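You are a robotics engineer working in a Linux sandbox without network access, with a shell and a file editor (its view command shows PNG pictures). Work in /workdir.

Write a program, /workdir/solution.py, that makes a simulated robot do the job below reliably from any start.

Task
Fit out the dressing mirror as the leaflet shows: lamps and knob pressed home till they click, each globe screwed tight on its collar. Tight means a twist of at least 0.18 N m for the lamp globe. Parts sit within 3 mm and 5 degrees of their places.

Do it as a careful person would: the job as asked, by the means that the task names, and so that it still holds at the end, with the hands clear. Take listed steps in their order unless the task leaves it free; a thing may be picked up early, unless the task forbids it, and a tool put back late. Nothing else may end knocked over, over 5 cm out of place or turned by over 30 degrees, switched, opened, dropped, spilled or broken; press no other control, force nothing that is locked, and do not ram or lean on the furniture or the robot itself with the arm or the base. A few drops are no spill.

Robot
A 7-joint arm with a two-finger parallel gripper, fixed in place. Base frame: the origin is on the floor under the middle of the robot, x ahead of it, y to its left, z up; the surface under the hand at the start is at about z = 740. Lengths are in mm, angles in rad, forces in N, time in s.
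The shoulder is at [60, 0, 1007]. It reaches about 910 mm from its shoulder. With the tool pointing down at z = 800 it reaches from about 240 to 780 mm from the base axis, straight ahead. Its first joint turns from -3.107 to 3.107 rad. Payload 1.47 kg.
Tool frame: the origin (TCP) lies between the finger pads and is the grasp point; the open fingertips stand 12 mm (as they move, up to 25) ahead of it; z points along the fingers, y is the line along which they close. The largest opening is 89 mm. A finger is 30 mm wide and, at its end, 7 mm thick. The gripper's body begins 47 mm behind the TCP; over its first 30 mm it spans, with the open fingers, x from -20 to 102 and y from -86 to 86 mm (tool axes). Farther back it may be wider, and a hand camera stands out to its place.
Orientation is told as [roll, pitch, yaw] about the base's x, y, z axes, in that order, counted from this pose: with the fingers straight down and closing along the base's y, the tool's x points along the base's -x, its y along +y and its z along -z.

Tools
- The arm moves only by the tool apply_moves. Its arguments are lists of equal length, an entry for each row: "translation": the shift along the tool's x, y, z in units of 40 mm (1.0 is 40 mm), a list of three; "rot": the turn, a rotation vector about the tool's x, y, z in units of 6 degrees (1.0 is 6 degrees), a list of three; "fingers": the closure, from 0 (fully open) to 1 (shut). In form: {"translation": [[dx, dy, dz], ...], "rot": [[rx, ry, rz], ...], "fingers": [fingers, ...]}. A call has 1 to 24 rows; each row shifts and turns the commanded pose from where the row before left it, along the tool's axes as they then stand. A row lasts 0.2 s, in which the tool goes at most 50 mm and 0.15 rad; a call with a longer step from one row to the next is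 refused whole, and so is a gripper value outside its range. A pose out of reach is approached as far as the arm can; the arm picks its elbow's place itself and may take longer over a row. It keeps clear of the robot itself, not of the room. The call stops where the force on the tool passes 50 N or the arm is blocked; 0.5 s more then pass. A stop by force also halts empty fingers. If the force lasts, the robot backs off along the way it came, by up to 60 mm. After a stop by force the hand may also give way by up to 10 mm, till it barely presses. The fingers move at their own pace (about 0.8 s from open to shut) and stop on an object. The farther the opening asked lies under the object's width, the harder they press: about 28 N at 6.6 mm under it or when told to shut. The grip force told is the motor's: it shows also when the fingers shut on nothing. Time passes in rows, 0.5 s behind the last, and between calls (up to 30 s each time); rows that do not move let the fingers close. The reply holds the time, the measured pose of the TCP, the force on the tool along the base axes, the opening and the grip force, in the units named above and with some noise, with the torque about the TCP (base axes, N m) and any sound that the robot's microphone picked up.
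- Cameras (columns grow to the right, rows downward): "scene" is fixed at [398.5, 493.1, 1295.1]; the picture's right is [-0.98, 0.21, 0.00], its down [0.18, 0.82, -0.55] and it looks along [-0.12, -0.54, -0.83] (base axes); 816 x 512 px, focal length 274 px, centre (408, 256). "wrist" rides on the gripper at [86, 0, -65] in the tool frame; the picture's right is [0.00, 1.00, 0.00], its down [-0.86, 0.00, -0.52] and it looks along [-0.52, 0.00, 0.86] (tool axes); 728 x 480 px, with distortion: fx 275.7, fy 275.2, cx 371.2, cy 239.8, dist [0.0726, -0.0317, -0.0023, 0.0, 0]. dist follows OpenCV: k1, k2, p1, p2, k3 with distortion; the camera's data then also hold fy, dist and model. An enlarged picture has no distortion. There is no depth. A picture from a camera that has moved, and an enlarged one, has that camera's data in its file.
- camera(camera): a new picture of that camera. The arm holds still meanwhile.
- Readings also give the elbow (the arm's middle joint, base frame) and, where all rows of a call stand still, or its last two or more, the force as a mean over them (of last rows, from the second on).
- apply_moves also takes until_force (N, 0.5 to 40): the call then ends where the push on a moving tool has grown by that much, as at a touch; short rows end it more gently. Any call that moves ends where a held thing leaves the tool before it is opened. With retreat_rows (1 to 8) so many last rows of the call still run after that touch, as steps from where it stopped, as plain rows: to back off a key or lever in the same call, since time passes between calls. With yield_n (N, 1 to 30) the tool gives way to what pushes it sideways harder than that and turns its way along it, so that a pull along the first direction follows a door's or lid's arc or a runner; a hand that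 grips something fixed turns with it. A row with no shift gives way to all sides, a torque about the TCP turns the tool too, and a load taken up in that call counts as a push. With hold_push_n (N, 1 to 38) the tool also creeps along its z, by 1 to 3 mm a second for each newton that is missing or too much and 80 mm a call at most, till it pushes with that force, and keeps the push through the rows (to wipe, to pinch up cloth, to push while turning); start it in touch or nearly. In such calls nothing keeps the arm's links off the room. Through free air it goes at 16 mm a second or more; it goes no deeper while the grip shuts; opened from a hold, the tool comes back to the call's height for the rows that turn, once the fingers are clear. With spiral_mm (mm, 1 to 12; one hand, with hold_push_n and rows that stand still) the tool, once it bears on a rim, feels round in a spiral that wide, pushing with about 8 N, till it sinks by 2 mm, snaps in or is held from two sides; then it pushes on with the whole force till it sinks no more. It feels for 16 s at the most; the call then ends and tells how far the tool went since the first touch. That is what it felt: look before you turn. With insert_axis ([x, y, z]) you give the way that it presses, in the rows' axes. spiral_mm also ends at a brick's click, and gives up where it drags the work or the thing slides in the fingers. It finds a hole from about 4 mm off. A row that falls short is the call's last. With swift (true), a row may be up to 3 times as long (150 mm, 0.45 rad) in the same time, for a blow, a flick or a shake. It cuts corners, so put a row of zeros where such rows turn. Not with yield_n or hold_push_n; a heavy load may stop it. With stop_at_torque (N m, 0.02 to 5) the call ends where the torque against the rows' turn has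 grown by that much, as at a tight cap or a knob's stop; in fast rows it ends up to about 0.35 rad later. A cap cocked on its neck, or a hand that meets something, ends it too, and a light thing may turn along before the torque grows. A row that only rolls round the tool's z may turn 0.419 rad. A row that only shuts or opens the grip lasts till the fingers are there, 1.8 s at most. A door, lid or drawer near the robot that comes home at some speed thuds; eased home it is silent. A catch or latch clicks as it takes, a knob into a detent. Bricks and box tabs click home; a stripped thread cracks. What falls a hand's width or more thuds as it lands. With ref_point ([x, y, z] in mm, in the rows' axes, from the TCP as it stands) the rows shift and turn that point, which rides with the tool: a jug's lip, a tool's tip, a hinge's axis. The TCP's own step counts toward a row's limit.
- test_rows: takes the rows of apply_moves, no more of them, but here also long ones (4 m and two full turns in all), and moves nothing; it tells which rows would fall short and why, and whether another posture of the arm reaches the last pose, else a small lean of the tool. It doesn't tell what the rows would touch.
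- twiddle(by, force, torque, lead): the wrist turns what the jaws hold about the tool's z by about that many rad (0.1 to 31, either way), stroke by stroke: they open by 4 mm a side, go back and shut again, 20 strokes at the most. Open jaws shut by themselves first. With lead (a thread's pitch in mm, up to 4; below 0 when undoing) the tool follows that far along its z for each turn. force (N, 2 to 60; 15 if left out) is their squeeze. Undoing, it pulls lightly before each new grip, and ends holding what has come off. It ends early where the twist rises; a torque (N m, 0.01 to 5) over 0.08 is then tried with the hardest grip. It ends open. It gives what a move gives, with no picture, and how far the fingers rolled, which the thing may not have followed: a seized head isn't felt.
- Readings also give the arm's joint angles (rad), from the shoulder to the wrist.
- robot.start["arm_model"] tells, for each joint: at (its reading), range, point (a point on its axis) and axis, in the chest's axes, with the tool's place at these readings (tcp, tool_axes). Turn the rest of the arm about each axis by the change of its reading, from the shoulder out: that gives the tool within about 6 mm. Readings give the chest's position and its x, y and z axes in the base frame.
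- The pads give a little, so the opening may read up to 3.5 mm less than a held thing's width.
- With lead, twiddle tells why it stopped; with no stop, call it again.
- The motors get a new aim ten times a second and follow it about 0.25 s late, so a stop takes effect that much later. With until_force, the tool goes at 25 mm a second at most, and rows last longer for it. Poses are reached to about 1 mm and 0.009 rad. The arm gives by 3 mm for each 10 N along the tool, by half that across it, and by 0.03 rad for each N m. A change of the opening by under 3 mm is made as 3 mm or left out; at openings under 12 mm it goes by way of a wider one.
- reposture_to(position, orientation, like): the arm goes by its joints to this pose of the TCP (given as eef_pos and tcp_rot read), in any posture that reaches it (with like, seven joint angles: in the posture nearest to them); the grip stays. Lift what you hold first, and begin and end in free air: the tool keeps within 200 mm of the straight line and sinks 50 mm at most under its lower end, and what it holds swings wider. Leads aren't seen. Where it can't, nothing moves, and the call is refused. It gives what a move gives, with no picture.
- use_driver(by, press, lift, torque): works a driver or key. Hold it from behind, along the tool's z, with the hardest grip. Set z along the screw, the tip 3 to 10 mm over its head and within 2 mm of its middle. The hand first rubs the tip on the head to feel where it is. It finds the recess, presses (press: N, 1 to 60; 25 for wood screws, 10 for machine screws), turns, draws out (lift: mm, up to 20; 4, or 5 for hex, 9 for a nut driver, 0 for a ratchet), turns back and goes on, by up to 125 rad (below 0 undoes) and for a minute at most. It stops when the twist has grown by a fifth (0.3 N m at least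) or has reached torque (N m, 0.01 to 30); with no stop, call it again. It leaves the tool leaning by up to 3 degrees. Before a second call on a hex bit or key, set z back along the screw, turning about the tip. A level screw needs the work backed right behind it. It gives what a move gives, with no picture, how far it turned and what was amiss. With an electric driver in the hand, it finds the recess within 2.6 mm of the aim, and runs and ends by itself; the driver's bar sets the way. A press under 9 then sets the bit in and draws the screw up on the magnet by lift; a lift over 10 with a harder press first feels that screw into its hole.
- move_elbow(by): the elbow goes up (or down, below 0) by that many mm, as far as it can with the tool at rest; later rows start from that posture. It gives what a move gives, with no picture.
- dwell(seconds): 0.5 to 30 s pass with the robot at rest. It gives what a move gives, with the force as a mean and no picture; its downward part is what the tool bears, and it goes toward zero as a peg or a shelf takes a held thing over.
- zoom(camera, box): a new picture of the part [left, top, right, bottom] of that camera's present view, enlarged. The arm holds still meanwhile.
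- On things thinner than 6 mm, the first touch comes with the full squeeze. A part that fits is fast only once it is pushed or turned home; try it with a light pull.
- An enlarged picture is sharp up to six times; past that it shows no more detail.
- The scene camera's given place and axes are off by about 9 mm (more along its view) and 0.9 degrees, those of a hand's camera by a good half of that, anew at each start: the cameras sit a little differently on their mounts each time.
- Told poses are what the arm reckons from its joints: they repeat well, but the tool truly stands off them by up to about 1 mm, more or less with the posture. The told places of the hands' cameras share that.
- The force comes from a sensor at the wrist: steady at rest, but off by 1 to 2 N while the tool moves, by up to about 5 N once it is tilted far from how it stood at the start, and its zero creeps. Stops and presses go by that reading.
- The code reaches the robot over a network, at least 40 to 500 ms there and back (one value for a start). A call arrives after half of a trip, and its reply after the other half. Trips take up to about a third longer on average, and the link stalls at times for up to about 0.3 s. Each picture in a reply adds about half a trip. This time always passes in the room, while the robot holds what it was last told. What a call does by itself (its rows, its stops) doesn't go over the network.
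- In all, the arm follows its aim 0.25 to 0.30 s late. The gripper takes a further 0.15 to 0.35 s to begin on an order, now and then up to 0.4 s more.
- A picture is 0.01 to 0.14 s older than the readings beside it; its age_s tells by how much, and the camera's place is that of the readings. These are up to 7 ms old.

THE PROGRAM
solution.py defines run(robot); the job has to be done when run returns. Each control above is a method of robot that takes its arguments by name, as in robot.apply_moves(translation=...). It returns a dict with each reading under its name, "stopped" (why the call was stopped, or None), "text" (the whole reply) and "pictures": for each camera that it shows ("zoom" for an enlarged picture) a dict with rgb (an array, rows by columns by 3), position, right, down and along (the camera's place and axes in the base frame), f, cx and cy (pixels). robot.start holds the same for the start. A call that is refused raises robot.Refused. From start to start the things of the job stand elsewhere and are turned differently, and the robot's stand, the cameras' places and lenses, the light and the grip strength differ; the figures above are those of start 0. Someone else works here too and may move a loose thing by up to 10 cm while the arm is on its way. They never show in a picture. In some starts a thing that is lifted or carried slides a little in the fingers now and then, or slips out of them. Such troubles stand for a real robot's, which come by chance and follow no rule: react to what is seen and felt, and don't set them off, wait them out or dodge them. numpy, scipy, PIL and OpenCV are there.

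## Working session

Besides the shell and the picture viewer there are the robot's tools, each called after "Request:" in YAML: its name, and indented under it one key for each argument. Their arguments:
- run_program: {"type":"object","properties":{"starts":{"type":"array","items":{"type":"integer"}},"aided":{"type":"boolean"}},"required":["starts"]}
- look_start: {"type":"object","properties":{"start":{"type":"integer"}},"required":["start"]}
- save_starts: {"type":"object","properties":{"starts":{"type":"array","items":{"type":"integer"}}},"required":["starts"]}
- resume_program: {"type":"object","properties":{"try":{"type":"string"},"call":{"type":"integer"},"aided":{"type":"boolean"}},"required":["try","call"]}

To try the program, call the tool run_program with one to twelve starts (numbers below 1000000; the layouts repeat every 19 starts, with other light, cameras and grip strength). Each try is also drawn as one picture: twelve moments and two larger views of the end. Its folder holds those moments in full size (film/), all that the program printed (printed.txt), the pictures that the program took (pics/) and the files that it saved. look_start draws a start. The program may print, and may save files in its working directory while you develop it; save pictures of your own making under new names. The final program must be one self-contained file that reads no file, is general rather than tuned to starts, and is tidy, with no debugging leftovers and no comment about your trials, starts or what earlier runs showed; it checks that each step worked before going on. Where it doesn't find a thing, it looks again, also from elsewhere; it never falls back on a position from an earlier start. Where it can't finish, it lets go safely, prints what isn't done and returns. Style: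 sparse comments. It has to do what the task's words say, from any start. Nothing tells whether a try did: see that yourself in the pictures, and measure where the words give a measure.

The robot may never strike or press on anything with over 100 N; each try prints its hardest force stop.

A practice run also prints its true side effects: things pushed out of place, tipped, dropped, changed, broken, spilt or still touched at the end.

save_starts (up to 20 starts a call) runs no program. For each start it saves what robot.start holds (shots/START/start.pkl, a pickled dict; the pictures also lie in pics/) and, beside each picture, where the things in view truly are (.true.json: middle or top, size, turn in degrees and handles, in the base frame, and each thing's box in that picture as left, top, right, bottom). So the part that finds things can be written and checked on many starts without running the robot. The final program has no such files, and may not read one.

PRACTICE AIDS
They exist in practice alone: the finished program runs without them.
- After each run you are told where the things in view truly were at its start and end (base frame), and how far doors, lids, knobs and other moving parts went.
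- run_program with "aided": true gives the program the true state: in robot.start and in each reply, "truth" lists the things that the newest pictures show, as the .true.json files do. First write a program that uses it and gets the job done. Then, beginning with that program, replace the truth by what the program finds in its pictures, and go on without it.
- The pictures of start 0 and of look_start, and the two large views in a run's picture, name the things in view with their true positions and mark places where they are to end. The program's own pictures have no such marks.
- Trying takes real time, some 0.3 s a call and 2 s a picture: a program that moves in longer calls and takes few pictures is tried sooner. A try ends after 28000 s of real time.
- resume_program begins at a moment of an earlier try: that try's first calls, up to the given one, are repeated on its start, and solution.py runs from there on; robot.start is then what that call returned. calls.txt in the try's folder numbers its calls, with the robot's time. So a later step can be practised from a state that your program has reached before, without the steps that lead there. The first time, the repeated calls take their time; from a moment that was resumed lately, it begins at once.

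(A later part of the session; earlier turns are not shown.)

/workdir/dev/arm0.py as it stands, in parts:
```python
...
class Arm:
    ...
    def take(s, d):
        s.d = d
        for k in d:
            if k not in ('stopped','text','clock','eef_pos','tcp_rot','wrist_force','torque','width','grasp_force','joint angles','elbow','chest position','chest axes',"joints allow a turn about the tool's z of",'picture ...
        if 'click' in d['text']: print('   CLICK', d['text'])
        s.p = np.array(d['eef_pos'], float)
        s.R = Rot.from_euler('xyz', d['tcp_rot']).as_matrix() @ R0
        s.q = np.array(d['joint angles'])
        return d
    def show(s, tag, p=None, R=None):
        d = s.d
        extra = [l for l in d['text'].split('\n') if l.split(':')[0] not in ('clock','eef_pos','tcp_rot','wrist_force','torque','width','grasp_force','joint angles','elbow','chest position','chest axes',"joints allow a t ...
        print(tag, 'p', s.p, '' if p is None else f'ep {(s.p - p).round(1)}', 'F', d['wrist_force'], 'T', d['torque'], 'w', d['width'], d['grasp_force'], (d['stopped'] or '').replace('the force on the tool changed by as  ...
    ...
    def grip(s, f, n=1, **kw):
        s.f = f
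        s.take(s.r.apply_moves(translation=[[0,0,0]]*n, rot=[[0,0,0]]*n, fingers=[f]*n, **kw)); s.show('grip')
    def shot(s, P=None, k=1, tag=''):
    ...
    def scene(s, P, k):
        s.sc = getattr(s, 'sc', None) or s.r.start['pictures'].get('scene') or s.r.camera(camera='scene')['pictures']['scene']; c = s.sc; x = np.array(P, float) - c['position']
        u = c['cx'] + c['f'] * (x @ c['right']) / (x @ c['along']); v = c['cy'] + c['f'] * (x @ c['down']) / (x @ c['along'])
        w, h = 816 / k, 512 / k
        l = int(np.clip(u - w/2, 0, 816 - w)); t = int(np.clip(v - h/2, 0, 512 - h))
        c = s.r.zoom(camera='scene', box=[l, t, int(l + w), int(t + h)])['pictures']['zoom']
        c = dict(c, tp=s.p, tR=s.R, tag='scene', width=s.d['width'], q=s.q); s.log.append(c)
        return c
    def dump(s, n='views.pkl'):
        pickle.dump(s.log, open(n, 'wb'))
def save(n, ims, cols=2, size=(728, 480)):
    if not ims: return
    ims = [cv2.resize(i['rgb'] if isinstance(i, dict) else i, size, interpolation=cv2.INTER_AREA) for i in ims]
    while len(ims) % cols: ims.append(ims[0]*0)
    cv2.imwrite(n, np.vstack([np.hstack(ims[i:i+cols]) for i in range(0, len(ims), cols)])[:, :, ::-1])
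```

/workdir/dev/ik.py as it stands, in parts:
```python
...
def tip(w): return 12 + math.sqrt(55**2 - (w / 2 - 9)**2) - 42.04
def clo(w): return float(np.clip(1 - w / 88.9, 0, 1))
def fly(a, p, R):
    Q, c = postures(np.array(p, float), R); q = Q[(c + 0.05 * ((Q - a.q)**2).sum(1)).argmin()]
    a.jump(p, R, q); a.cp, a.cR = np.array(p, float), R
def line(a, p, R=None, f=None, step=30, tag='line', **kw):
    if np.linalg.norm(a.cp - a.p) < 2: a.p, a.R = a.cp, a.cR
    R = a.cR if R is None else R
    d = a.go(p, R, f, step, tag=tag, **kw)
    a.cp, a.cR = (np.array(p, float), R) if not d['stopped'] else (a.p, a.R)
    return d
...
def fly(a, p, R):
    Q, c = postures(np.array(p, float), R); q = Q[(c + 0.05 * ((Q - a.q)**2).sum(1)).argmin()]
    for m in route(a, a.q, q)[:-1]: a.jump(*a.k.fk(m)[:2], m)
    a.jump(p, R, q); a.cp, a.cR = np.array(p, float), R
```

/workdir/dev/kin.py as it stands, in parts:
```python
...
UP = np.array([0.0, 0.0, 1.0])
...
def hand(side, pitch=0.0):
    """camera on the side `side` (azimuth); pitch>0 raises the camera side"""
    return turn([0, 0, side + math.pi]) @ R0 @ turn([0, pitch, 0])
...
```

Request:
resume_program:
  try: "runs/011_start0"
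  call: 37

```text
start 0: the program ran to its end; ended at 86 s after 18 calls; force stops 0; side effects: none; picture: runs/012_start0/film.png
truly, at the start (base frame, mm): mirror frame middle [575.0, 165.0, 763.0], turned -90.0 degrees; lamp collar middle [531.0, 562.0, 750.0], turned 56.0 degrees; lamp collar middle [515.0, 455.0, 752.0], turned -90.0 degrees; lamp collar middle [493.0, 379.0, 752.0], turned -168.0 degrees; lamp collar middle [447.0, 523.0, 752.0], turned -90.0 degrees; lamp collar middle [447.0, 455.0, 752.0], turned -90.0 degrees; lamp collar middle [402.0, 393.0, 749.0], turned -53.0 degrees; warm lamp capsule middle [713.0, 407.0, 748.0], turned 31.0 degrees; lamp globe middle [406.0, -33.0, 773.0], turned 178.0 degrees; daylight lamp capsule middle [691.0, 338.0, 748.0], turned -69.0 degrees; lamp globe middle [472.0, -307.0, 764.0], turned 75.0 degrees; warm lamp capsule middle [694.0, 405.0, 748.0], turned -148.0 degrees; lamp globe middle [505.0, -59.0, 773.0], turned -88.0 degrees; warm lamp capsule middle [419.0, 338.0, 748.0], turned 69.0 degrees; lamp globe middle [510.0, -183.0, 773.0], turned -88.0 degrees; daylight lamp capsule middle [540.0, 507.0, 756.0], turned 172.0 degrees
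truly, at the end (base frame, mm): mirror frame middle [575.0, 165.0, 763.0], turned -90.0 degrees; lamp collar middle [531.0, 562.0, 750.0], turned 56.0 degrees; lamp collar middle [496.0, 281.0, 772.0], turned -131.0 degrees; lamp collar middle [493.0, 379.0, 752.0], turned -168.0 degrees; lamp collar middle [447.0, 523.0, 752.0], turned -90.0 degrees; lamp collar middle [447.0, 455.0, 752.0], turned -90.0 degrees; lamp collar middle [402.0, 393.0, 749.0], turned -53.0 degrees; warm lamp capsule middle [713.0, 407.0, 748.0], turned 31.0 degrees; lamp globe middle [406.0, -33.0, 773.0], turned 178.0 degrees; daylight lamp capsule middle [691.0, 338.0, 748.0], turned -69.0 degrees; warm lamp capsule middle [694.0, 405.0, 748.0], turned -148.0 degrees; lamp globe middle [505.0, -59.0, 773.0], turned -88.0 degrees; warm lamp capsule middle [419.0, 338.0, 748.0], turned 69.0 degrees; daylight lamp capsule middle [495.0, 280.0, 793.0], turned -160.0 degrees; warm lamp capsule middle [575.0, 340.0, 748.0], turned 127.0 degrees; dimmer knob middle [509.0, -120.0, 757.0], turned 118.0 degrees
   KEY 2.00 times; it has an f, cx and cy of its own 
down p [476.4 268.6 811.8] ep [0.1 0.3 0.7] F [0.2, 0.2, 0.1] T [-0.11, -0.01, 0.02] w 15.5 27.7  
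grip p [476.3 268.2 811.3]  F [0.2, 0.3, 0.3] T [-0.13, 0.02, 0.02] w 27.9 0.1  ['mean force: [0.29, 0.24, 0.19]']
line p [475.7 268.3 881. ] ep [-0.6  0.1 -0.3] F [0.1, 0.4, 0.1] T [-0.12, -0.01, 0.0] w 27.9 0.1  
jump p [485.4 273.4 908.3] ep [-0.2 -0.5 -0.1] F [0.1, 0.2, 0.1] T [-0.06, 0.03, 0.01] w 27.9 0.0  
jump p [495.2 279.3 885.7] ep [-0.3 -0.2 -0.3] F [0.2, 0.4, 0.0] T [-0.07, 0.04, 0.0] w 27.9 0.1  
grip p [495.1 279.4 885.9]  F [0.2, 0.3, -0.1] T [-0.04, 0.04, 0.0] w 0.0 22.7  ['mean force: [0.35, 0.26, -0.08]']
line p [495.4 279.3 850.4] ep [-0.1 -0.2  0.2] F [0.0, 0.5, 0.5] T [-0.08, 0.0, 0.0] w 0.0 22.5  
   KEY stopped in row 10 the force on the tool changed by as much as was asked; the commanded pose now lies on the row's line, as far along as the tool got
touch p [495.7 280.  835.2] ep [0.2 0.5 5. ] F [-0.3, -0.1, 1.2] T [-0.01, -0.02, 0.0] w 0.0 22.4 stopped in row 10: TOUCH;  
grip p [495.9 280.  835.2]  F [0.2, 0.3, 3.8] T [0.0, -0.05, -0.01] w 0.0 22.2  ['mean force: [-0.53, 0.38, 3.86]']
grip p [495.9 280.  835.1]  F [-2.4, -0.4, 7.6] T [-0.02, 0.05, -0.01] w 0.0 22.3  ['mean force: [-2.3, -0.31, 7.59]']
grip p [495.9 280.  835.1]  F [-2.6, -1.2, 10.5] T [-0.11, 0.06, 0.02] w 0.0 21.9  ['mean force: [-3.62, -1.4, 11.26]']
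grip p [496.1 280.1 835.2]  F [-5.2, -3.0, 16.0] T [-0.12, 0.11, 0.02] w 0.0 22.3  ['mean force: [-5.11, -2.65, 15.56]']
grip p [496.5 280.2 835.3]  F [-7.8, -4.9, 23.5] T [-0.16, 0.27, 0.0] w 0.0 22.1  ['mean force: [-7.66, -4.8, 22.87]']
grip p [497.4 280.7 835.5]  F [-9.3, -6.0, 31.0] T [-0.26, 0.39, 0.01] w 0.0 22.0  ['mean force: [-9.98, -6.37, 30.79]']
grip p [497.6 280.9 835.5]  F [-11.9, -7.8, 37.8] T [-0.3, 0.48, 0.01] w 0.0 22.0  ['mean force: [-11.9, -7.64, 37.04]']
clock: 83.5
eef_pos: [497.6, 280.9, 835.5]
tcp_rot: [-0.004, 0.005, -2.943]
wrist_force: [-11.9, -7.8, 37.8]
mean force: [-11.9, -7.64, 37.04]
torque: [-0.3, 0.48, 0.01]
width: 0.0
grasp_force: 22.0
joint angles: [0.538, 0.333, 0.035, 2.018, -0.014, 0.787, 0.38]
elbow: [184.0, 76.0, 1266.8]
joints allow a turn about the tool's z of: [3.316, -4.014]
chest position: [-0.9, -0.5, 1007.0]
chest axes: [[1.0, 0.0, 0.0009], [0.0, 1.0, 0.0005], [-0.0009, -0.0005, 1.0]]
line p [493.5 278.3 864.2] ep [ -2.   -1.2 -21.8] F [0.3, 0.0, -0.1] T [0.0, 0.05, 0.0] w 88.3 0.0
```

```bash
cd /workdir; sed -i "s/if k not in ('stopped','text'/if not k.startswith('stopped') and k not in ('stopped','text'/" dev/arm0.py
cat dev/kin.py dev/arm0.py dev/ik.py > solution.py; cat >> solution.py <<'E'
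S = np.array([[494.4,51.0,786],[574,50.5,786],[653.6,50,786],[495.5,279.5,786],[575.6,279.2,786],[655.5,278.5,786]])
def run(robot):
    a = Arm(robot); s = S[3]; a.cp, a.cR = a.p, a.R; a.f = 0
    try: job(a, robot, s)
    finally: save('o.png', a.log, 2); a.dump()
def job(a, robot, s):
    R = hand(0.2); 
    fly(a, s + [-60, -12, 30], hand(0.2 + math.pi - 0.6, -0.3)); a.shot(s + 5*UP, 6); 
    line(a, a.p + 50*UP)
    fly(a, s + 80*UP, R); a.grip(clo(28))
    line(a, s + (6 + tip(16))*UP); a.grip(1)
    line(a, a.p + 10*UP, step=1, until_force=3, tag='pull'); a.shot(s + 5*UP, 6)
    line(a, a.p - 30*UP, step=1.5, until_force=20, tag='push'); 
    line(a, a.p + 10*UP, step=1, until_force=3, tag='pull'); 
    line(a, a.p - 36*UP, step=1.5, until_force=40, tag='push'); 
    line(a, a.p + 10*UP, step=1, until_force=3, tag='pull'); 
E
```

```text
(no output)
```

Request:
resume_program:
  try: "runs/012_start0"
  call: 54

```text
start 0: the program ran to its end; ended at 118 s after 14 calls; force stops 0; side effects: lm lamp4 is still touched; picture: runs/013_start0/film.png
truly, at the start (base frame, mm): mirror frame middle [575.0, 165.0, 763.0], turned -90.0 degrees; lamp collar middle [531.0, 562.0, 750.0], turned 56.0 degrees; lamp collar middle [515.0, 455.0, 752.0], turned -90.0 degrees; lamp collar middle [493.0, 379.0, 752.0], turned -168.0 degrees; lamp collar middle [447.0, 523.0, 752.0], turned -90.0 degrees; lamp collar middle [447.0, 455.0, 752.0], turned -90.0 degrees; lamp collar middle [402.0, 393.0, 749.0], turned -53.0 degrees; warm lamp capsule middle [713.0, 407.0, 748.0], turned 31.0 degrees; lamp globe middle [406.0, -33.0, 773.0], turned 178.0 degrees; daylight lamp capsule middle [691.0, 338.0, 748.0], turned -69.0 degrees; lamp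 globe middle [472.0, -307.0, 764.0], turned 75.0 degrees; warm lamp capsule middle [694.0, 405.0, 748.0], turned -148.0 degrees; lamp globe middle [505.0, -59.0, 773.0], turned -88.0 degrees; warm lamp capsule middle [419.0, 338.0, 748.0], turned 69.0 degrees; lamp globe middle [510.0, -183.0, 773.0], turned -88.0 degrees; daylight lamp capsule middle [540.0, 507.0, 756.0], turned 172.0 degrees
truly, at the end (base frame, mm): mirror frame middle [575.0, 165.0, 763.0], turned -90.0 degrees; lamp collar middle [531.0, 562.0, 750.0], turned 56.0 degrees; lamp collar middle [496.0, 281.0, 772.0], turned -131.0 degrees; lamp collar middle [493.0, 379.0, 752.0], turned -168.0 degrees; lamp collar middle [447.0, 523.0, 752.0], turned -90.0 degrees; lamp collar middle [447.0, 455.0, 752.0], turned -90.0 degrees; lamp collar middle [402.0, 393.0, 749.0], turned -53.0 degrees; warm lamp capsule middle [713.0, 407.0, 748.0], turned 31.0 degrees; lamp globe middle [406.0, -33.0, 773.0], turned 178.0 degrees; daylight lamp capsule middle [691.0, 338.0, 748.0], turned -69.0 degrees; lamp globe middle [472.0, -307.0, 764.0], turned 75.0 degrees; warm lamp capsule middle [694.0, 405.0, 748.0], turned -148.0 degrees; lamp globe middle [505.0, -59.0, 773.0], turned -88.0 degrees; warm lamp capsule middle [419.0, 338.0, 748.0], turned 69.0 degrees; daylight lamp capsule middle [495.0, 280.0, 800.0], turned -160.0 degrees; warm lamp capsule middle [575.0, 340.0, 748.0], turned 127.0 degrees
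jump p [435.5 267.9 815.7] ep [ 0.   0.4 -0.3] F [-0.1, 0.1, 0.1] T [-0.03, -0.02, 0.03] w 88.3 0.1  
line p [435.3 268.3 866.4] ep [-0.2  0.4  0.7] F [0.1, 0.2, 0.3] T [-0.03, 0.0, 0.03] w 88.7 0.1  
jump p [495.8 280.  865.6] ep [ 0.3  0.5 -0.4] F [-0.3, 0.3, 0.0] T [-0.04, -0.04, -0.01] w 88.3 0.1  
grip p [495.6 279.9 865.7]  F [-0.1, 0.2, 0.2] T [-0.04, -0.02, 0.0] w 27.6 0.1  ['mean force: [-0.18, 0.17, 0.17]']
line p [495.8 279.9 816.9] ep [ 0.3  0.4 -0.1] F [-0.1, 0.4, 0.1] T [-0.07, 0.0, 0.0] w 27.6 0.0  
grip p [495.4 279.8 816.6]  F [-0.2, 0.4, 0.4] T [-0.07, -0.03, 0.0] w 15.5 27.9  ['mean force: [-0.19, 0.34, 0.23]']
pull p [495.9 279.2 827.2] ep [ 0.5 -0.6  0.6] F [0.0, 0.2, 0.1] T [-0.03, 0.01, 0.0] w 15.5 28.0  
push p [495.7 279.4 816.7] ep [-0.2  0.2 19.5] F [-0.3, 0.1, 1.1] T [-0.07, 0.03, 0.0] w 15.5 28.3 stopped in row 15: TOUCH;  
pull p [495.3 279.6 826.3] ep [-0.4  0.2 -0.4] F [-0.3, 0.3, 0.1] T [-0.05, -0.04, 0.0] w 15.5 27.9  
push p [495.6 279.5 816.8] ep [ 0.3 -0.1 26.5] F [-2.0, -1.0, 5.5] T [-0.1, 0.05, -0.01] w 15.5 28.2  
pull p [495.1 279.4 824.5] ep [-0.5 -0.1 -2.3] F [-0.1, 0.3, 0.1] T [-0.05, -0.02, 0.0] w 15.5 27.8
```

View /workdir/runs/013_start0/o.png

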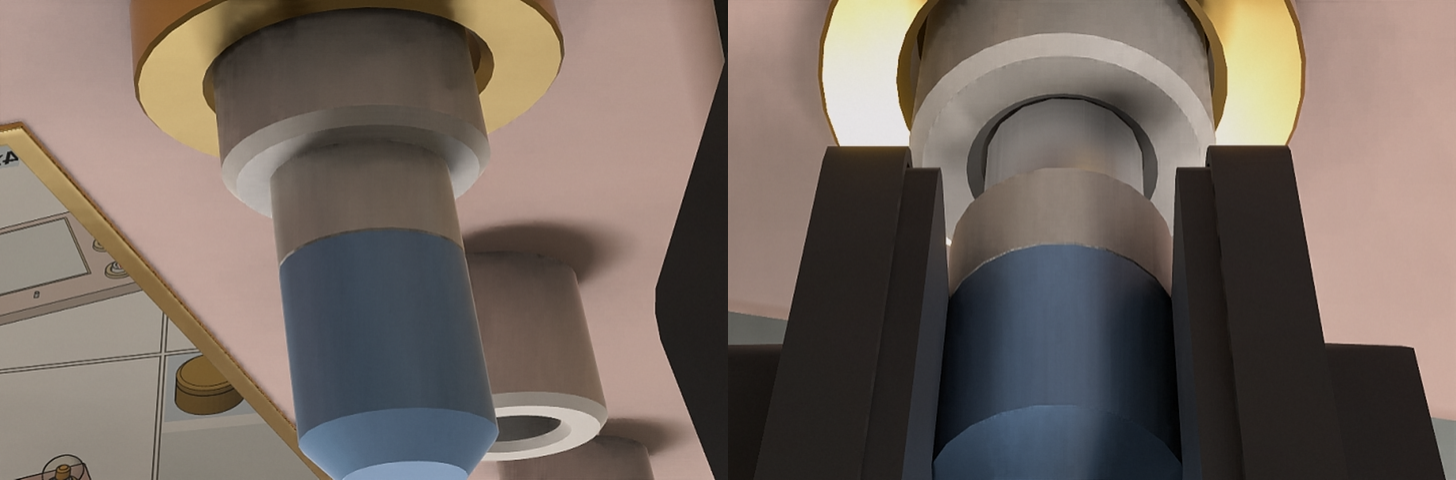

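```bash
cd /workdir; cat dev/kin.py dev/arm0.py dev/ik.py > solution.py; cat >> solution.py <<'E'
S = np.array([[494.4,51.0,786],[574,50.5,786],[653.6,50,786],[495.5,279.5,786],[575.6,279.2,786],[655.5,278.5,786]])
def run(robot):
    a = Arm(robot); s = S[4]; a.cp, a.cR = a.p, a.R; a.f = 1
    try: job(a, robot, s)
    finally: save('o.png', a.log, 3, (546, 360)); a.dump()
def job(a, robot, s):
    th = math.radians(25); sh = np.array([-6.08, 0, 27.06])
    R = hand(math.radians(30), math.pi/2 - th); p = s - R @ sh
    fly(a, p + 70*UP, R)
    line(a, p + 18*UP); a.shot(s + 15*UP, 4, 'cap over')
    line(a, p - 2*UP, step=2, until_force=5, tag='down'); a.scene(s + 15*UP, 6)
    a.grip(clo(28)); line(a, a.p + 70*UP)
    R = hand(0.2); fly(a, s + 100*UP, R); a.grip(1)
    line(a, s + (40 + tip(0))*UP); a.shot(s + 15*UP, 4, 'cap in'); 
    line(a, s + (20 + tip(0))*UP, step=2, until_force=2, tag='touch')
    for f in (4, 8, 12, 16, 24): a.grip(1, 6, hold_push_n=f)
    line(a, a.p + 50*UP); a.grip(clo(28)); a.shot(s + 15*UP, 4, 'cap home')
    line(a, s + (6 + tip(16))*UP); a.grip(1)
    line(a, a.p + 10*UP, step=1, until_force=3, tag='pull')
E
```

```text
(no output)
```

Request:
resume_program:
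  try: "runs/008_start0"
  call: 31

```text
start 0: the program ran to its end; ended at 87 s after 25 calls; force stops 0; side effects: lm lamp4 is still touched; picture: runs/014_start0/film.png
truly, at the start (base frame, mm): mirror frame middle [575.0, 165.0, 763.0], turned -90.0 degrees; lamp collar middle [531.0, 562.0, 750.0], turned 56.0 degrees; lamp collar middle [515.0, 455.0, 752.0], turned -90.0 degrees; lamp collar middle [493.0, 379.0, 752.0], turned -168.0 degrees; lamp collar middle [447.0, 523.0, 752.0], turned -90.0 degrees; lamp collar middle [447.0, 455.0, 752.0], turned -90.0 degrees; lamp collar middle [402.0, 393.0, 749.0], turned -53.0 degrees; warm lamp capsule middle [713.0, 407.0, 748.0], turned 31.0 degrees; lamp globe middle [406.0, -33.0, 773.0], turned 178.0 degrees; daylight lamp capsule middle [691.0, 338.0, 748.0], turned -69.0 degrees; lamp globe middle [472.0, -307.0, 764.0], turned 75.0 degrees; warm lamp capsule middle [694.0, 405.0, 748.0], turned -148.0 degrees; lamp globe middle [505.0, -59.0, 773.0], turned -88.0 degrees; warm lamp capsule middle [419.0, 338.0, 748.0], turned 69.0 degrees; lamp globe middle [510.0, -183.0, 773.0], turned -88.0 degrees; daylight lamp capsule middle [540.0, 507.0, 756.0], turned 172.0 degrees
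truly, at the end (base frame, mm): mirror frame middle [575.0, 165.0, 763.0], turned -90.0 degrees; lamp collar middle [531.0, 562.0, 750.0], turned 56.0 degrees; lamp collar middle [496.0, 281.0, 772.0], turned -131.0 degrees; lamp collar middle [493.0, 379.0, 752.0], turned -168.0 degrees; lamp collar middle [447.0, 523.0, 752.0], turned -90.0 degrees; lamp collar middle [447.0, 455.0, 752.0], turned -90.0 degrees; lamp collar middle [402.0, 393.0, 749.0], turned -53.0 degrees; warm lamp capsule middle [713.0, 407.0, 748.0], turned 31.0 degrees; lamp globe middle [406.0, -33.0, 773.0], turned 178.0 degrees; daylight lamp capsule middle [691.0, 338.0, 748.0], turned -69.0 degrees; lamp globe middle [472.0, -307.0, 764.0], turned 75.0 degrees; warm lamp capsule middle [694.0, 405.0, 748.0], turned -148.0 degrees; lamp globe middle [505.0, -59.0, 773.0], turned -88.0 degrees; warm lamp capsule middle [419.0, 338.0, 748.0], turned 69.0 degrees; lamp globe middle [510.0, -183.0, 773.0], turned -88.0 degrees; daylight lamp capsule middle [575.0, 280.0, 793.0], turned -162.0 degrees
jump p [557.  268.5 872.7] ep [ 0.4  0.3 -0.2] F [0.2, 0.3, -0.1] T [-0.11, -0.01, 0.02] w 15.5 28.3  
line p [556.6 268.7 820.6] ep [ 0.   0.5 -0.3] F [0.1, 0.4, 0.5] T [-0.16, 0.05, 0.01] w 15.5 27.5  
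down p [556.  267.7 809.5] ep [-0.6 -0.5  8.6] F [0.0, 0.3, 0.8] T [-0.14, 0.03, 0.01] w 15.5 27.7 stopped in row 9: TOUCH;  
grip p [556.2 268.5 809.4]  F [0.1, 0.6, 0.2] T [-0.15, 0.0, -0.03] w 27.9 0.1  ['mean force: [0.15, 0.54, 0.19]']
line p [556.8 268.5 879.5] ep [0.6 0.  0.1] F [0.1, 0.6, 0.1] T [-0.14, 0.0, -0.02] w 27.9 0.0  
jump p [565.8 274.6 907.4] ep [-0.   0.3 -0.2] F [0.3, 0.2, 0.1] T [-0.06, 0.05, 0.03] w 27.9 0.0  
jump p [575.4 279.7 885.8] ep [-0.2  0.5 -0.2] F [0.1, -0.1, 0.2] T [0.02, 0.02, 0.0] w 27.9 0.0  
grip p [575.5 278.8 886.1]  F [0.3, 0.3, 0.2] T [-0.04, 0.05, 0.0] w 0.0 22.7  ['mean force: [0.14, 0.22, 0.23]']
line p [575.7 279.7 850.4] ep [0.1 0.5 0.2] F [0.1, 0.1, 0.2] T [-0.01, 0.02, 0.0] w 0.0 22.9  
touch p [576.  279.7 836.3] ep [0.4 0.5 6.1] F [-0.2, 0.2, 0.9] T [-0.02, -0.02, 0.0] w 0.0 22.0 stopped in row 9: TOUCH;  
grip p [576.5 279.6 836.3]  F [-0.7, 0.3, 4.5] T [-0.02, 0.04, 0.0] w 0.0 21.7  ['mean force: [-0.72, 0.13, 3.75]']
grip p [576.5 279.9 836.2]  F [-1.0, -0.5, 7.5] T [-0.02, 0.04, 0.0] w 0.0 22.2  ['mean force: [-1.11, -0.31, 7.08]']
grip p [577.  280.2 836.3]  F [-2.8, -1.6, 12.0] T [-0.05, 0.15, 0.0] w 0.0 21.6  ['mean force: [-2.65, -1.23, 11.39]']
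grip p [577.3 280.3 836.2]  F [-3.4, -1.4, 15.6] T [-0.08, 0.13, 0.0] w 0.0 22.1  ['mean force: [-3.32, -1.54, 14.86]']
   KEY heard snap
grip p [576.2 279.6 835.1]  F [-11.0, -5.0, 24.0] T [-0.16, 0.31, 0.02] w 0.0 21.8  ['mean force: [-9.85, -4.85, 22.83]', 'heard: snap']
line p [575.7 279.1 868.2] ep [ -0.5  -0.5 -16.9] F [0.1, -0.1, 0.2] T [0.01, 0.02, 0.0] w 0.0 22.2  
grip p [575.8 279.2 868.6]  F [0.0, 0.3, -0.1] T [-0.04, 0.01, 0.0] w 27.9 0.1  ['mean force: [-0.08, 0.04, 0.05]']
line p [575.8 278.8 816.5] ep [ 0.2 -0.4 -0.5] F [0.4, 0.1, -0.1] T [-0.02, 0.06, 0.0] w 27.9 0.0  
grip p [575.6 279.5 816.6]  F [0.2, 1.4, 0.5] T [0.07, 0.08, 0.0] w 16.1 28.1  ['mean force: [0.27, 0.7, 0.2]']
pull p [575.6 279.5 816.6] ep [  0.   0. -10.] F [0.2, 0.8, 0.3] T [0.01, 0.09, 0.0] w 16.1 28.1 stopped in row 3: TOUCH;
```

```bash
cd /workdir; cat dev/kin.py dev/arm0.py dev/ik.py > solution.py; cat >> solution.py <<'E'
S = np.array([[494.4,51.0,786],[574,50.5,786],[653.6,50,786],[495.5,279.5,786],[575.6,279.2,786],[655.5,278.5,786]])
def run(robot):
    a = Arm(robot); s = S[4]; a.cp, a.cR = a.p, a.R; a.f = 1
    try: job(a, robot, s)
    finally: save('o.png', a.log, 3, (546, 360)); a.dump()
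def job(a, robot, s):
    a.grip(clo(52)); line(a, a.p + 60*UP)
    R = hand(0.9); c = np.array([446.5, 454.5, 748.])
    fly(a, c + 100*UP, R)
    line(a, c + (tip(40) + 1.5)*UP); a.grip(1); line(a, c + 110*UP)
    R = hand(0.2); h = tip(40) + 1.5
    fly(a, s + (h + 35)*UP, R); line(a, s + (h + 4)*UP)
    line(a, s + (h - 22)*UP, step=4, until_force=5, tag='down')
    a.grip(clo(50)); line(a, s + 80*UP)
    c = np.array([504.4, -58.8, 773.5]); R = hand(0.0); h = tip(47) - 8
    fly(a, c + 100*UP, R); a.grip(clo(60)); line(a, c + h*UP); a.grip(clo(44)); a.shot(c - 10*UP, 2.5); line(a, c + 110*UP); a.shot(a.p - 25*UP, 2.5)
    R = hand(1.0); fly(a, s + (h + 25.5 + 35)*UP, R); a.shot(s + 30*UP, 2.5)
    line(a, s + (h + 25.5 + 4)*UP); a.shot(s + 10*UP, 2.5)
    line(a, s + (h + 25.5 - 14)*UP, step=2, until_force=3, tag='down'); a.shot(s + 10*UP, 2.5); a.scene(s, 6)
    a.grip(a.f, 5, hold_push_n=4)
    for i in range(5):
        a.take(robot.apply_moves(translation=[[0,0,0]]*5, rot=[[0,0,1.2]]*5, fingers=[a.f]*5, hold_push_n=4, stop_at_torque=0.1)); a.show('turn')
    a.scene(s, 6)
E
```

```text
(no output)
```

Request:
resume_program:
  try: "runs/014_start0"
  call: 56

```text
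start 0: the program ran to its end; ended at 134 s after 33 calls; force stops 0; side effects: lm globe2 is still touched; picture: runs/015_start0/film.png
truly, at the start (base frame, mm): mirror frame middle [575.0, 165.0, 763.0], turned -90.0 degrees; lamp collar middle [531.0, 562.0, 750.0], turned 56.0 degrees; lamp collar middle [515.0, 455.0, 752.0], turned -90.0 degrees; lamp collar middle [493.0, 379.0, 752.0], turned -168.0 degrees; lamp collar middle [447.0, 523.0, 752.0], turned -90.0 degrees; lamp collar middle [447.0, 455.0, 752.0], turned -90.0 degrees; lamp collar middle [402.0, 393.0, 749.0], turned -53.0 degrees; warm lamp capsule middle [713.0, 407.0, 748.0], turned 31.0 degrees; lamp globe middle [406.0, -33.0, 773.0], turned 178.0 degrees; daylight lamp capsule middle [691.0, 338.0, 748.0], turned -69.0 degrees; lamp globe middle [472.0, -307.0, 764.0], turned 75.0 degrees; warm lamp capsule middle [694.0, 405.0, 748.0], turned -148.0 degrees; lamp globe middle [505.0, -59.0, 773.0], turned -88.0 degrees; warm lamp capsule middle [419.0, 338.0, 748.0], turned 69.0 degrees; lamp globe middle [510.0, -183.0, 773.0], turned -88.0 degrees; daylight lamp capsule middle [540.0, 507.0, 756.0], turned 172.0 degrees
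truly, at the end (base frame, mm): mirror frame middle [575.0, 165.0, 763.0], turned -90.0 degrees; lamp collar middle [531.0, 562.0, 750.0], turned 56.0 degrees; lamp collar middle [496.0, 281.0, 772.0], turned -131.0 degrees; lamp collar middle [493.0, 379.0, 752.0], turned -168.0 degrees; lamp collar middle [447.0, 523.0, 752.0], turned -90.0 degrees; lamp collar middle [575.0, 280.0, 772.0], turned -127.0 degrees; lamp collar middle [402.0, 393.0, 749.0], turned -53.0 degrees; warm lamp capsule middle [713.0, 407.0, 748.0], turned 31.0 degrees; lamp globe middle [406.0, -33.0, 773.0], turned 178.0 degrees; daylight lamp capsule middle [691.0, 338.0, 748.0], turned -69.0 degrees; lamp globe middle [472.0, -307.0, 764.0], turned 75.0 degrees; warm lamp capsule middle [694.0, 405.0, 748.0], turned -148.0 degrees; lamp globe middle [576.0, 280.0, 806.0], turned 150.0 degrees; warm lamp capsule middle [419.0, 338.0, 748.0], turned 69.0 degrees; lamp globe middle [510.0, -183.0, 773.0], turned -88.0 degrees; daylight lamp capsule middle [576.0, 280.0, 793.0], turned -162.0 degrees
 0.0  ['mean force: [0.29, 0.09, 0.19]']
line p [575.6 278.9 876.7] ep [ 0.  -0.5  0. ] F [0.1, 0.0, -0.2] T [-0.01, 0.04, 0.01] w 51.5 0.0  
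jump p [446.7 454.7 848.6] ep [0.2 0.2 0.6] F [-0.1, 0.0, 0.4] T [0.0, -0.03, -0.01] w 51.5 0.0  
line p [446.7 454.9 773.1] ep [ 0.2  0.4 -0.2] F [0.0, 0.1, 0.4] T [-0.02, 0.0, 0.0] w 51.5 0.0  
grip p [446.7 454.6 773.1]  F [-0.4, 0.2, 0.4] T [-0.02, -0.04, 0.0] w 38.4 28.0  ['mean force: [-0.19, 0.11, 0.41]']
line p [446.3 453.7 857. ] ep [-0.2 -0.8 -1. ] F [-0.4, 0.2, -0.3] T [-0.03, -0.05, 0.0] w 38.4 27.7  
jump p [576.2 278.7 846.4] ep [ 0.6 -0.5  0.1] F [0.1, 0.2, 0.0] T [-0.03, 0.02, 0.0] w 38.4 28.0  
line p [575.5 279.1 815.8] ep [-0.1 -0.1  0.5] F [0.0, 0.0, 0.5] T [0.01, 0.0, 0.0] w 38.4 27.6  
down p [575.5 279.4 808.9] ep [-0.1  0.2 19.6] F [-0.2, 0.2, -0.1] T [-0.03, -0.02, 0.0] w 38.4 28.6 stopped in row 4: TOUCH;  
grip p [575.6 279.4 809.1]  F [-0.2, 0.4, -0.2] T [-0.05, -0.02, 0.0] w 50.5 0.0  ['mean force: [-0.07, 0.22, -0.07]']
line p [575.8 278.6 866. ] ep [ 0.2 -0.6  0. ] F [-0.2, 0.1, -0.2] T [-0.02, -0.02, 0.0] w 50.5 0.0  
jump p [504.4 -57.8 873.4] ep [ 0.   1.  -0.1] F [0.0, 0.1, 0.3] T [-0.01, 0.0, 0.0] w 50.5 0.0  
grip p [504.2 -58.7 873.1]  F [-0.1, 0.4, 0.5] T [-0.06, -0.02, 0.0] w 60.5 0.1  ['mean force: [0.08, 0.22, 0.24]']
line p [504.3 -58.5 788.4] ep [-0.1  0.3 -0.1] F [0.1, 0.4, 0.4] T [-0.07, 0.02, 0.0] w 60.5 0.1  
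grip p [504.1 -59.  788.8]  F [-0.2, 0.4, 0.7] T [-0.02, -0.01, 0.01] w 47.1 17.5  ['mean force: [-0.32, 0.33, 0.46]']
line p [504.1 -59.1 883.6] ep [-0.3 -0.3  0.1] F [0.1, 0.4, 0.1] T [-0.06, 0.0, -0.01] w 47.1 16.8  
jump p [575.2 280.4 861.7] ep [-0.4  1.2  0.2] F [0.1, 0.0, -0.1] T [0.0, 0.0, 0.0] w 47.1 17.6  
line p [575.9 279.6 830.5] ep [ 0.3  0.4 -0. ] F [0.1, 0.5, 0.2] T [-0.07, 0.03, 0.0] w 47.1 17.5  
down p [575.  278.9 822.7] ep [-0.6 -0.3 10.2] F [0.0, 0.5, -3.4] T [-0.07, -0.02, 0.0] w 47.1 17.9 stopped in row 5: TOUCH;  
grip p [575.5 279.3 823. ]  F [-2.3, -1.1, 4.0] T [0.03, -0.02, 0.0] w 47.1 18.3  ['mean force: [-1.54, -0.61, 2.93]']
turn p [574.9 279.4 822.6]  F [-3.9, -0.5, 4.8] T [-0.11, 0.02, 0.03] w 47.1 17.6  
turn p [575.  279.8 822.6]  F [-2.8, 0.0, 3.1] T [-0.04, -0.01, 0.04] w 47.1 17.4  
turn p [575.3 280.1 822.4]  F [-2.5, 1.2, 4.5] T [-0.04, 0.06, 0.03] w 47.1 17.7  
turn p [575.6 280.2 822.2]  F [-1.0, 2.1, 3.8] T [-0.02, 0.03, 0.03] w 47.1 17.9  
turn p [576.1 280.1 822. ]  F [-1.0, 1.9, 3.5] T [-0.01, 0.04, 0.03] w 47.1 17.1
```

View /workdir/runs/015_start0/o.png

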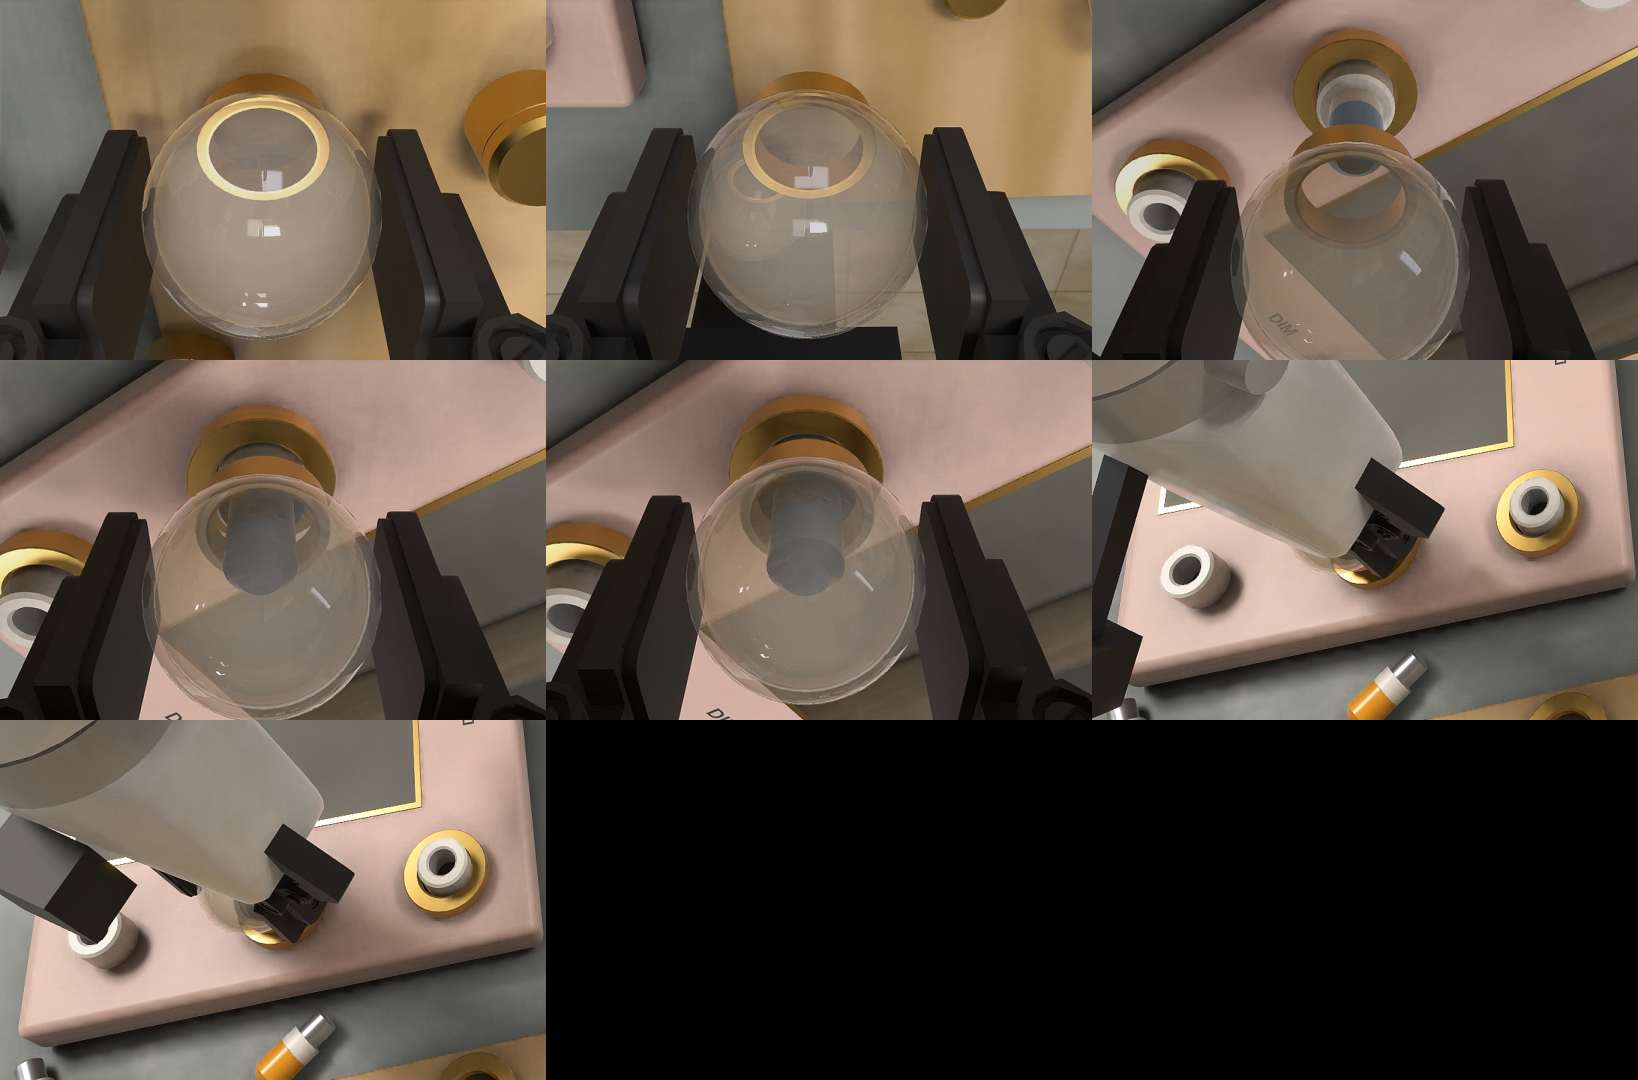

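```bash
cd /workdir; cat dev/kin.py dev/arm0.py dev/ik.py > solution.py; cat >> solution.py <<'E'
S = np.array([[494.4,51.0,786],[574,50.5,786],[653.6,50,786],[495.5,279.5,786],[575.6,279.2,786],[655.5,278.5,786]])
def run(robot):
    a = Arm(robot); s = S[4]; a.cp, a.cR = a.p, a.R; a.f = clo(44)
    try: job(a, robot, s)
    finally: save('o.png', a.log, 3, (546, 360)); a.dump()
def job(a, robot, s):
    for i in range(3):
        q = a.q
        a.take(robot.twiddle(by=25, force=15, torque=0.24, lead=2)); a.show('twiddle %.1f' % a.d['clock']); print(q, a.q)
        if 'twist' in a.d['text']: break
    a.cp, a.cR = a.p, a.R
    a.grip(1)
    for i in range(4):
        a.take(robot.apply_moves(translation=[[0,0,0]]*6, rot=[[0,0,0.1]]*4 + [[0,0,0]]*2, fingers=[1]*6)); a.show('turn %.3f' % a.d['tcp_rot'][2])
        if abs(a.d['torque'][2]) > 0.26: break
    a.cp, a.cR = a.p, a.R
    a.grip(clo(58)); line(a, a.p + 60*UP); a.shot(s + 10*UP, 3); a.scene(s + 10*UP, 6)
    c = np.array([508, -119.6, 748.]); R = hand(0.0); h = tip(26) + 5
    fly(a, c + 130*UP, R); a.grip(clo(38)); line(a, c + 60*UP); a.shot(c + 10*UP, 4); line(a, c + h*UP); a.grip(1); line(a, c + 130*UP); a.shot(a.p - 20*UP, 4)
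    k = np.array([482.5, 164.5, 768.])
    fly(a, k + (h + 80)*UP, R); line(a, k + (h + 18)*UP); a.shot(k + 15*UP, 4)
    line(a, k + (h - 4)*UP, step=2, until_force=3, tag='down'); a.shot(k + 15*UP, 4)
    for f in (6, 12, 18, 24): a.grip(1, 6, hold_push_n=f)
    a.shot(k + 15*UP, 4)
E
```

```text
(no output)
```

Request:
resume_program:
  try: "runs/015_start0"
  call: 89

```text
start 0: the program ran to its end; ended at 251 s after 29 calls; force stops 0; side effects: lm knob is still touched; picture: runs/016_start0/film.png
truly, at the start (base frame, mm): mirror frame middle [575.0, 165.0, 763.0], turned -90.0 degrees; lamp collar middle [531.0, 562.0, 750.0], turned 56.0 degrees; lamp collar middle [515.0, 455.0, 752.0], turned -90.0 degrees; lamp collar middle [493.0, 379.0, 752.0], turned -168.0 degrees; lamp collar middle [447.0, 523.0, 752.0], turned -90.0 degrees; lamp collar middle [447.0, 455.0, 752.0], turned -90.0 degrees; lamp collar middle [402.0, 393.0, 749.0], turned -53.0 degrees; warm lamp capsule middle [713.0, 407.0, 748.0], turned 31.0 degrees; lamp globe middle [406.0, -33.0, 773.0], turned 178.0 degrees; daylight lamp capsule middle [691.0, 338.0, 748.0], turned -69.0 degrees; lamp globe middle [472.0, -307.0, 764.0], turned 75.0 degrees; warm lamp capsule middle [694.0, 405.0, 748.0], turned -148.0 degrees; lamp globe middle [505.0, -59.0, 773.0], turned -88.0 degrees; warm lamp capsule middle [419.0, 338.0, 748.0], turned 69.0 degrees; lamp globe middle [510.0, -183.0, 773.0], turned -88.0 degrees; daylight lamp capsule middle [540.0, 507.0, 756.0], turned 172.0 degrees
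truly, at the end (base frame, mm): mirror frame middle [575.0, 165.0, 763.0], turned -90.0 degrees; lamp collar middle [531.0, 562.0, 750.0], turned 56.0 degrees; lamp collar middle [495.0, 281.0, 772.0], turned -131.0 degrees; lamp collar middle [493.0, 379.0, 752.0], turned -168.0 degrees; lamp collar middle [447.0, 523.0, 752.0], turned -90.0 degrees; lamp collar middle [574.0, 280.0, 772.0], turned -127.0 degrees; lamp collar middle [402.0, 393.0, 749.0], turned -53.0 degrees; warm lamp capsule middle [713.0, 407.0, 748.0], turned 31.0 degrees; lamp globe middle [406.0, -33.0, 773.0], turned 178.0 degrees; daylight lamp capsule middle [691.0, 338.0, 748.0], turned -69.0 degrees; warm lamp capsule middle [694.0, 405.0, 748.0], turned -148.0 degrees; lamp globe middle [575.0, 280.0, 801.0], turned -53.0 degrees; warm lamp capsule middle [419.0, 338.0, 748.0], turned 69.0 degrees; daylight lamp capsule middle [575.0, 280.0, 793.0], turned -162.0 degrees; warm lamp capsule middle [575.0, 340.0, 748.0], turned 127.0 degrees; dimmer knob middle [486.0, 165.0, 783.0], turned 111.0 degrees
 'fingers rolled: 15.324', 'strokes: 7', 'stopped: the twist at the wrist rose to the torque asked for']
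[ 0.93   0.618 -0.518  1.705  0.374  0.915  2.405] [ 0.698  0.581 -0.241  1.695  0.169  0.904  1.902]
grip p [575.4 280.  818.6]  F [-2.8, -0.9, 2.0] T [-0.04, -0.11, 0.11] w 47.1 27.4  ['mean force: [-0.14, 0.46, 0.4]']
turn 1.592 p [575.3 280.1 818.2]  F [1.3, 1.3, -0.1] T [-0.2, 0.6, 0.16] w 46.8 26.8  ['mean force: [0.17, 0.48, 0.38]']
turn 1.546 p [575.2 280.  818.1]  F [-0.7, -0.1, 0.0] T [0.1, -0.56, 0.14] w 46.8 27.3  ['mean force: [0.09, 0.45, 0.09]']
turn 1.510 p [575.1 279.7 818.1]  F [-3.0, -0.6, 0.2] T [0.0, -0.42, 0.17] w 46.5 26.4  ['mean force: [-3.33, -0.69, 0.42]']
turn 1.468 p [574.8 279.2 818. ]  F [-5.6, -2.0, -0.1] T [-0.06, -0.23, 0.24] w 45.9 25.0  ['mean force: [-3.62, -1.3, 0.02]']
grip p [574.9 279.2 818.1]  F [0.0, 0.4, 0.0] T [-0.06, 0.01, -0.01] w 57.7 0.0  ['mean force: [-0.41, 0.33, -0.37]']
line p [575.4 279.5 878.7] ep [0.5 0.3 0.6] F [-0.1, 0.6, -0.2] T [-0.09, -0.01, 0.0] w 57.7 0.1  
jump p [ 508.3 -119.7  878. ] ep [ 0.3 -0.1  0. ] F [0.0, 0.6, -0.1] T [-0.09, 0.0, 0.0] w 57.7 0.1  
grip p [ 508.2 -119.5  878. ]  F [0.3, 0.5, -0.1] T [-0.08, 0.04, 0.0] w 38.1 0.1  ['mean force: [0.11, 0.54, -0.04]']
line p [ 507.7 -119.4  808.3] ep [-0.3  0.2  0.3] F [0.2, 0.4, -0.1] T [-0.06, 0.03, 0.0] w 38.1 0.0  
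line p [ 508.2 -119.7  777.9] ep [ 0.2 -0.1  0.1] F [0.1, 0.2, 0.1] T [-0.03, 0.0, -0.01] w 37.5 0.0  
grip p [ 507.8 -119.8  778.2]  F [0.1, 0.4, 0.3] T [-0.04, 0.01, 0.0] w 25.7 27.5  ['mean force: [-0.11, 0.3, 0.21]']
line p [ 507.7 -119.5  878.2] ep [-0.3  0.1  0.2] F [0.0, 0.1, -0.2] T [-0.01, -0.02, 0.0] w 25.7 28.0  
jump p [483.  163.1 878.1] ep [ 0.5 -1.4  0.3] F [-0.1, 0.5, -0.5] T [-0.09, -0.02, 0.0] w 25.7 28.0  
line p [482.8 164.5 815.6] ep [ 0.3  0.  -0.2] F [0.2, 0.3, -0.3] T [-0.04, 0.02, 0.0] w 25.7 27.6  
down p [483.  164.6 810. ] ep [ 0.5  0.1 16.2] F [-0.6, 0.2, 1.2] T [-0.05, 0.0, -0.01] w 25.7 27.9 stopped in row 5: TOUCH;  
grip p [483.3 164.6 809.8]  F [-2.4, -0.5, 6.2] T [-0.1, 0.05, 0.0] w 25.7 28.1  ['mean force: [-2.29, -0.55, 5.7]']
grip p [485.5 164.5 808.3]  F [-0.4, -1.8, 10.7] T [-0.11, 0.02, 0.01] w 25.7 28.1  ['mean force: [-1.29, -1.54, 9.68]']
grip p [486.5 164.5 800.9]  F [-0.8, -1.8, 15.2] T [-0.07, 0.02, 0.01] w 25.7 28.3  ['mean force: [1.09, -1.35, 12.21]']
grip p [487.9 164.4 798.6]  F [-2.7, -3.6, 22.6] T [-0.09, 0.03, 0.03] w 25.7 28.3  ['mean force: [-2.8, -3.16, 21.45]']
```

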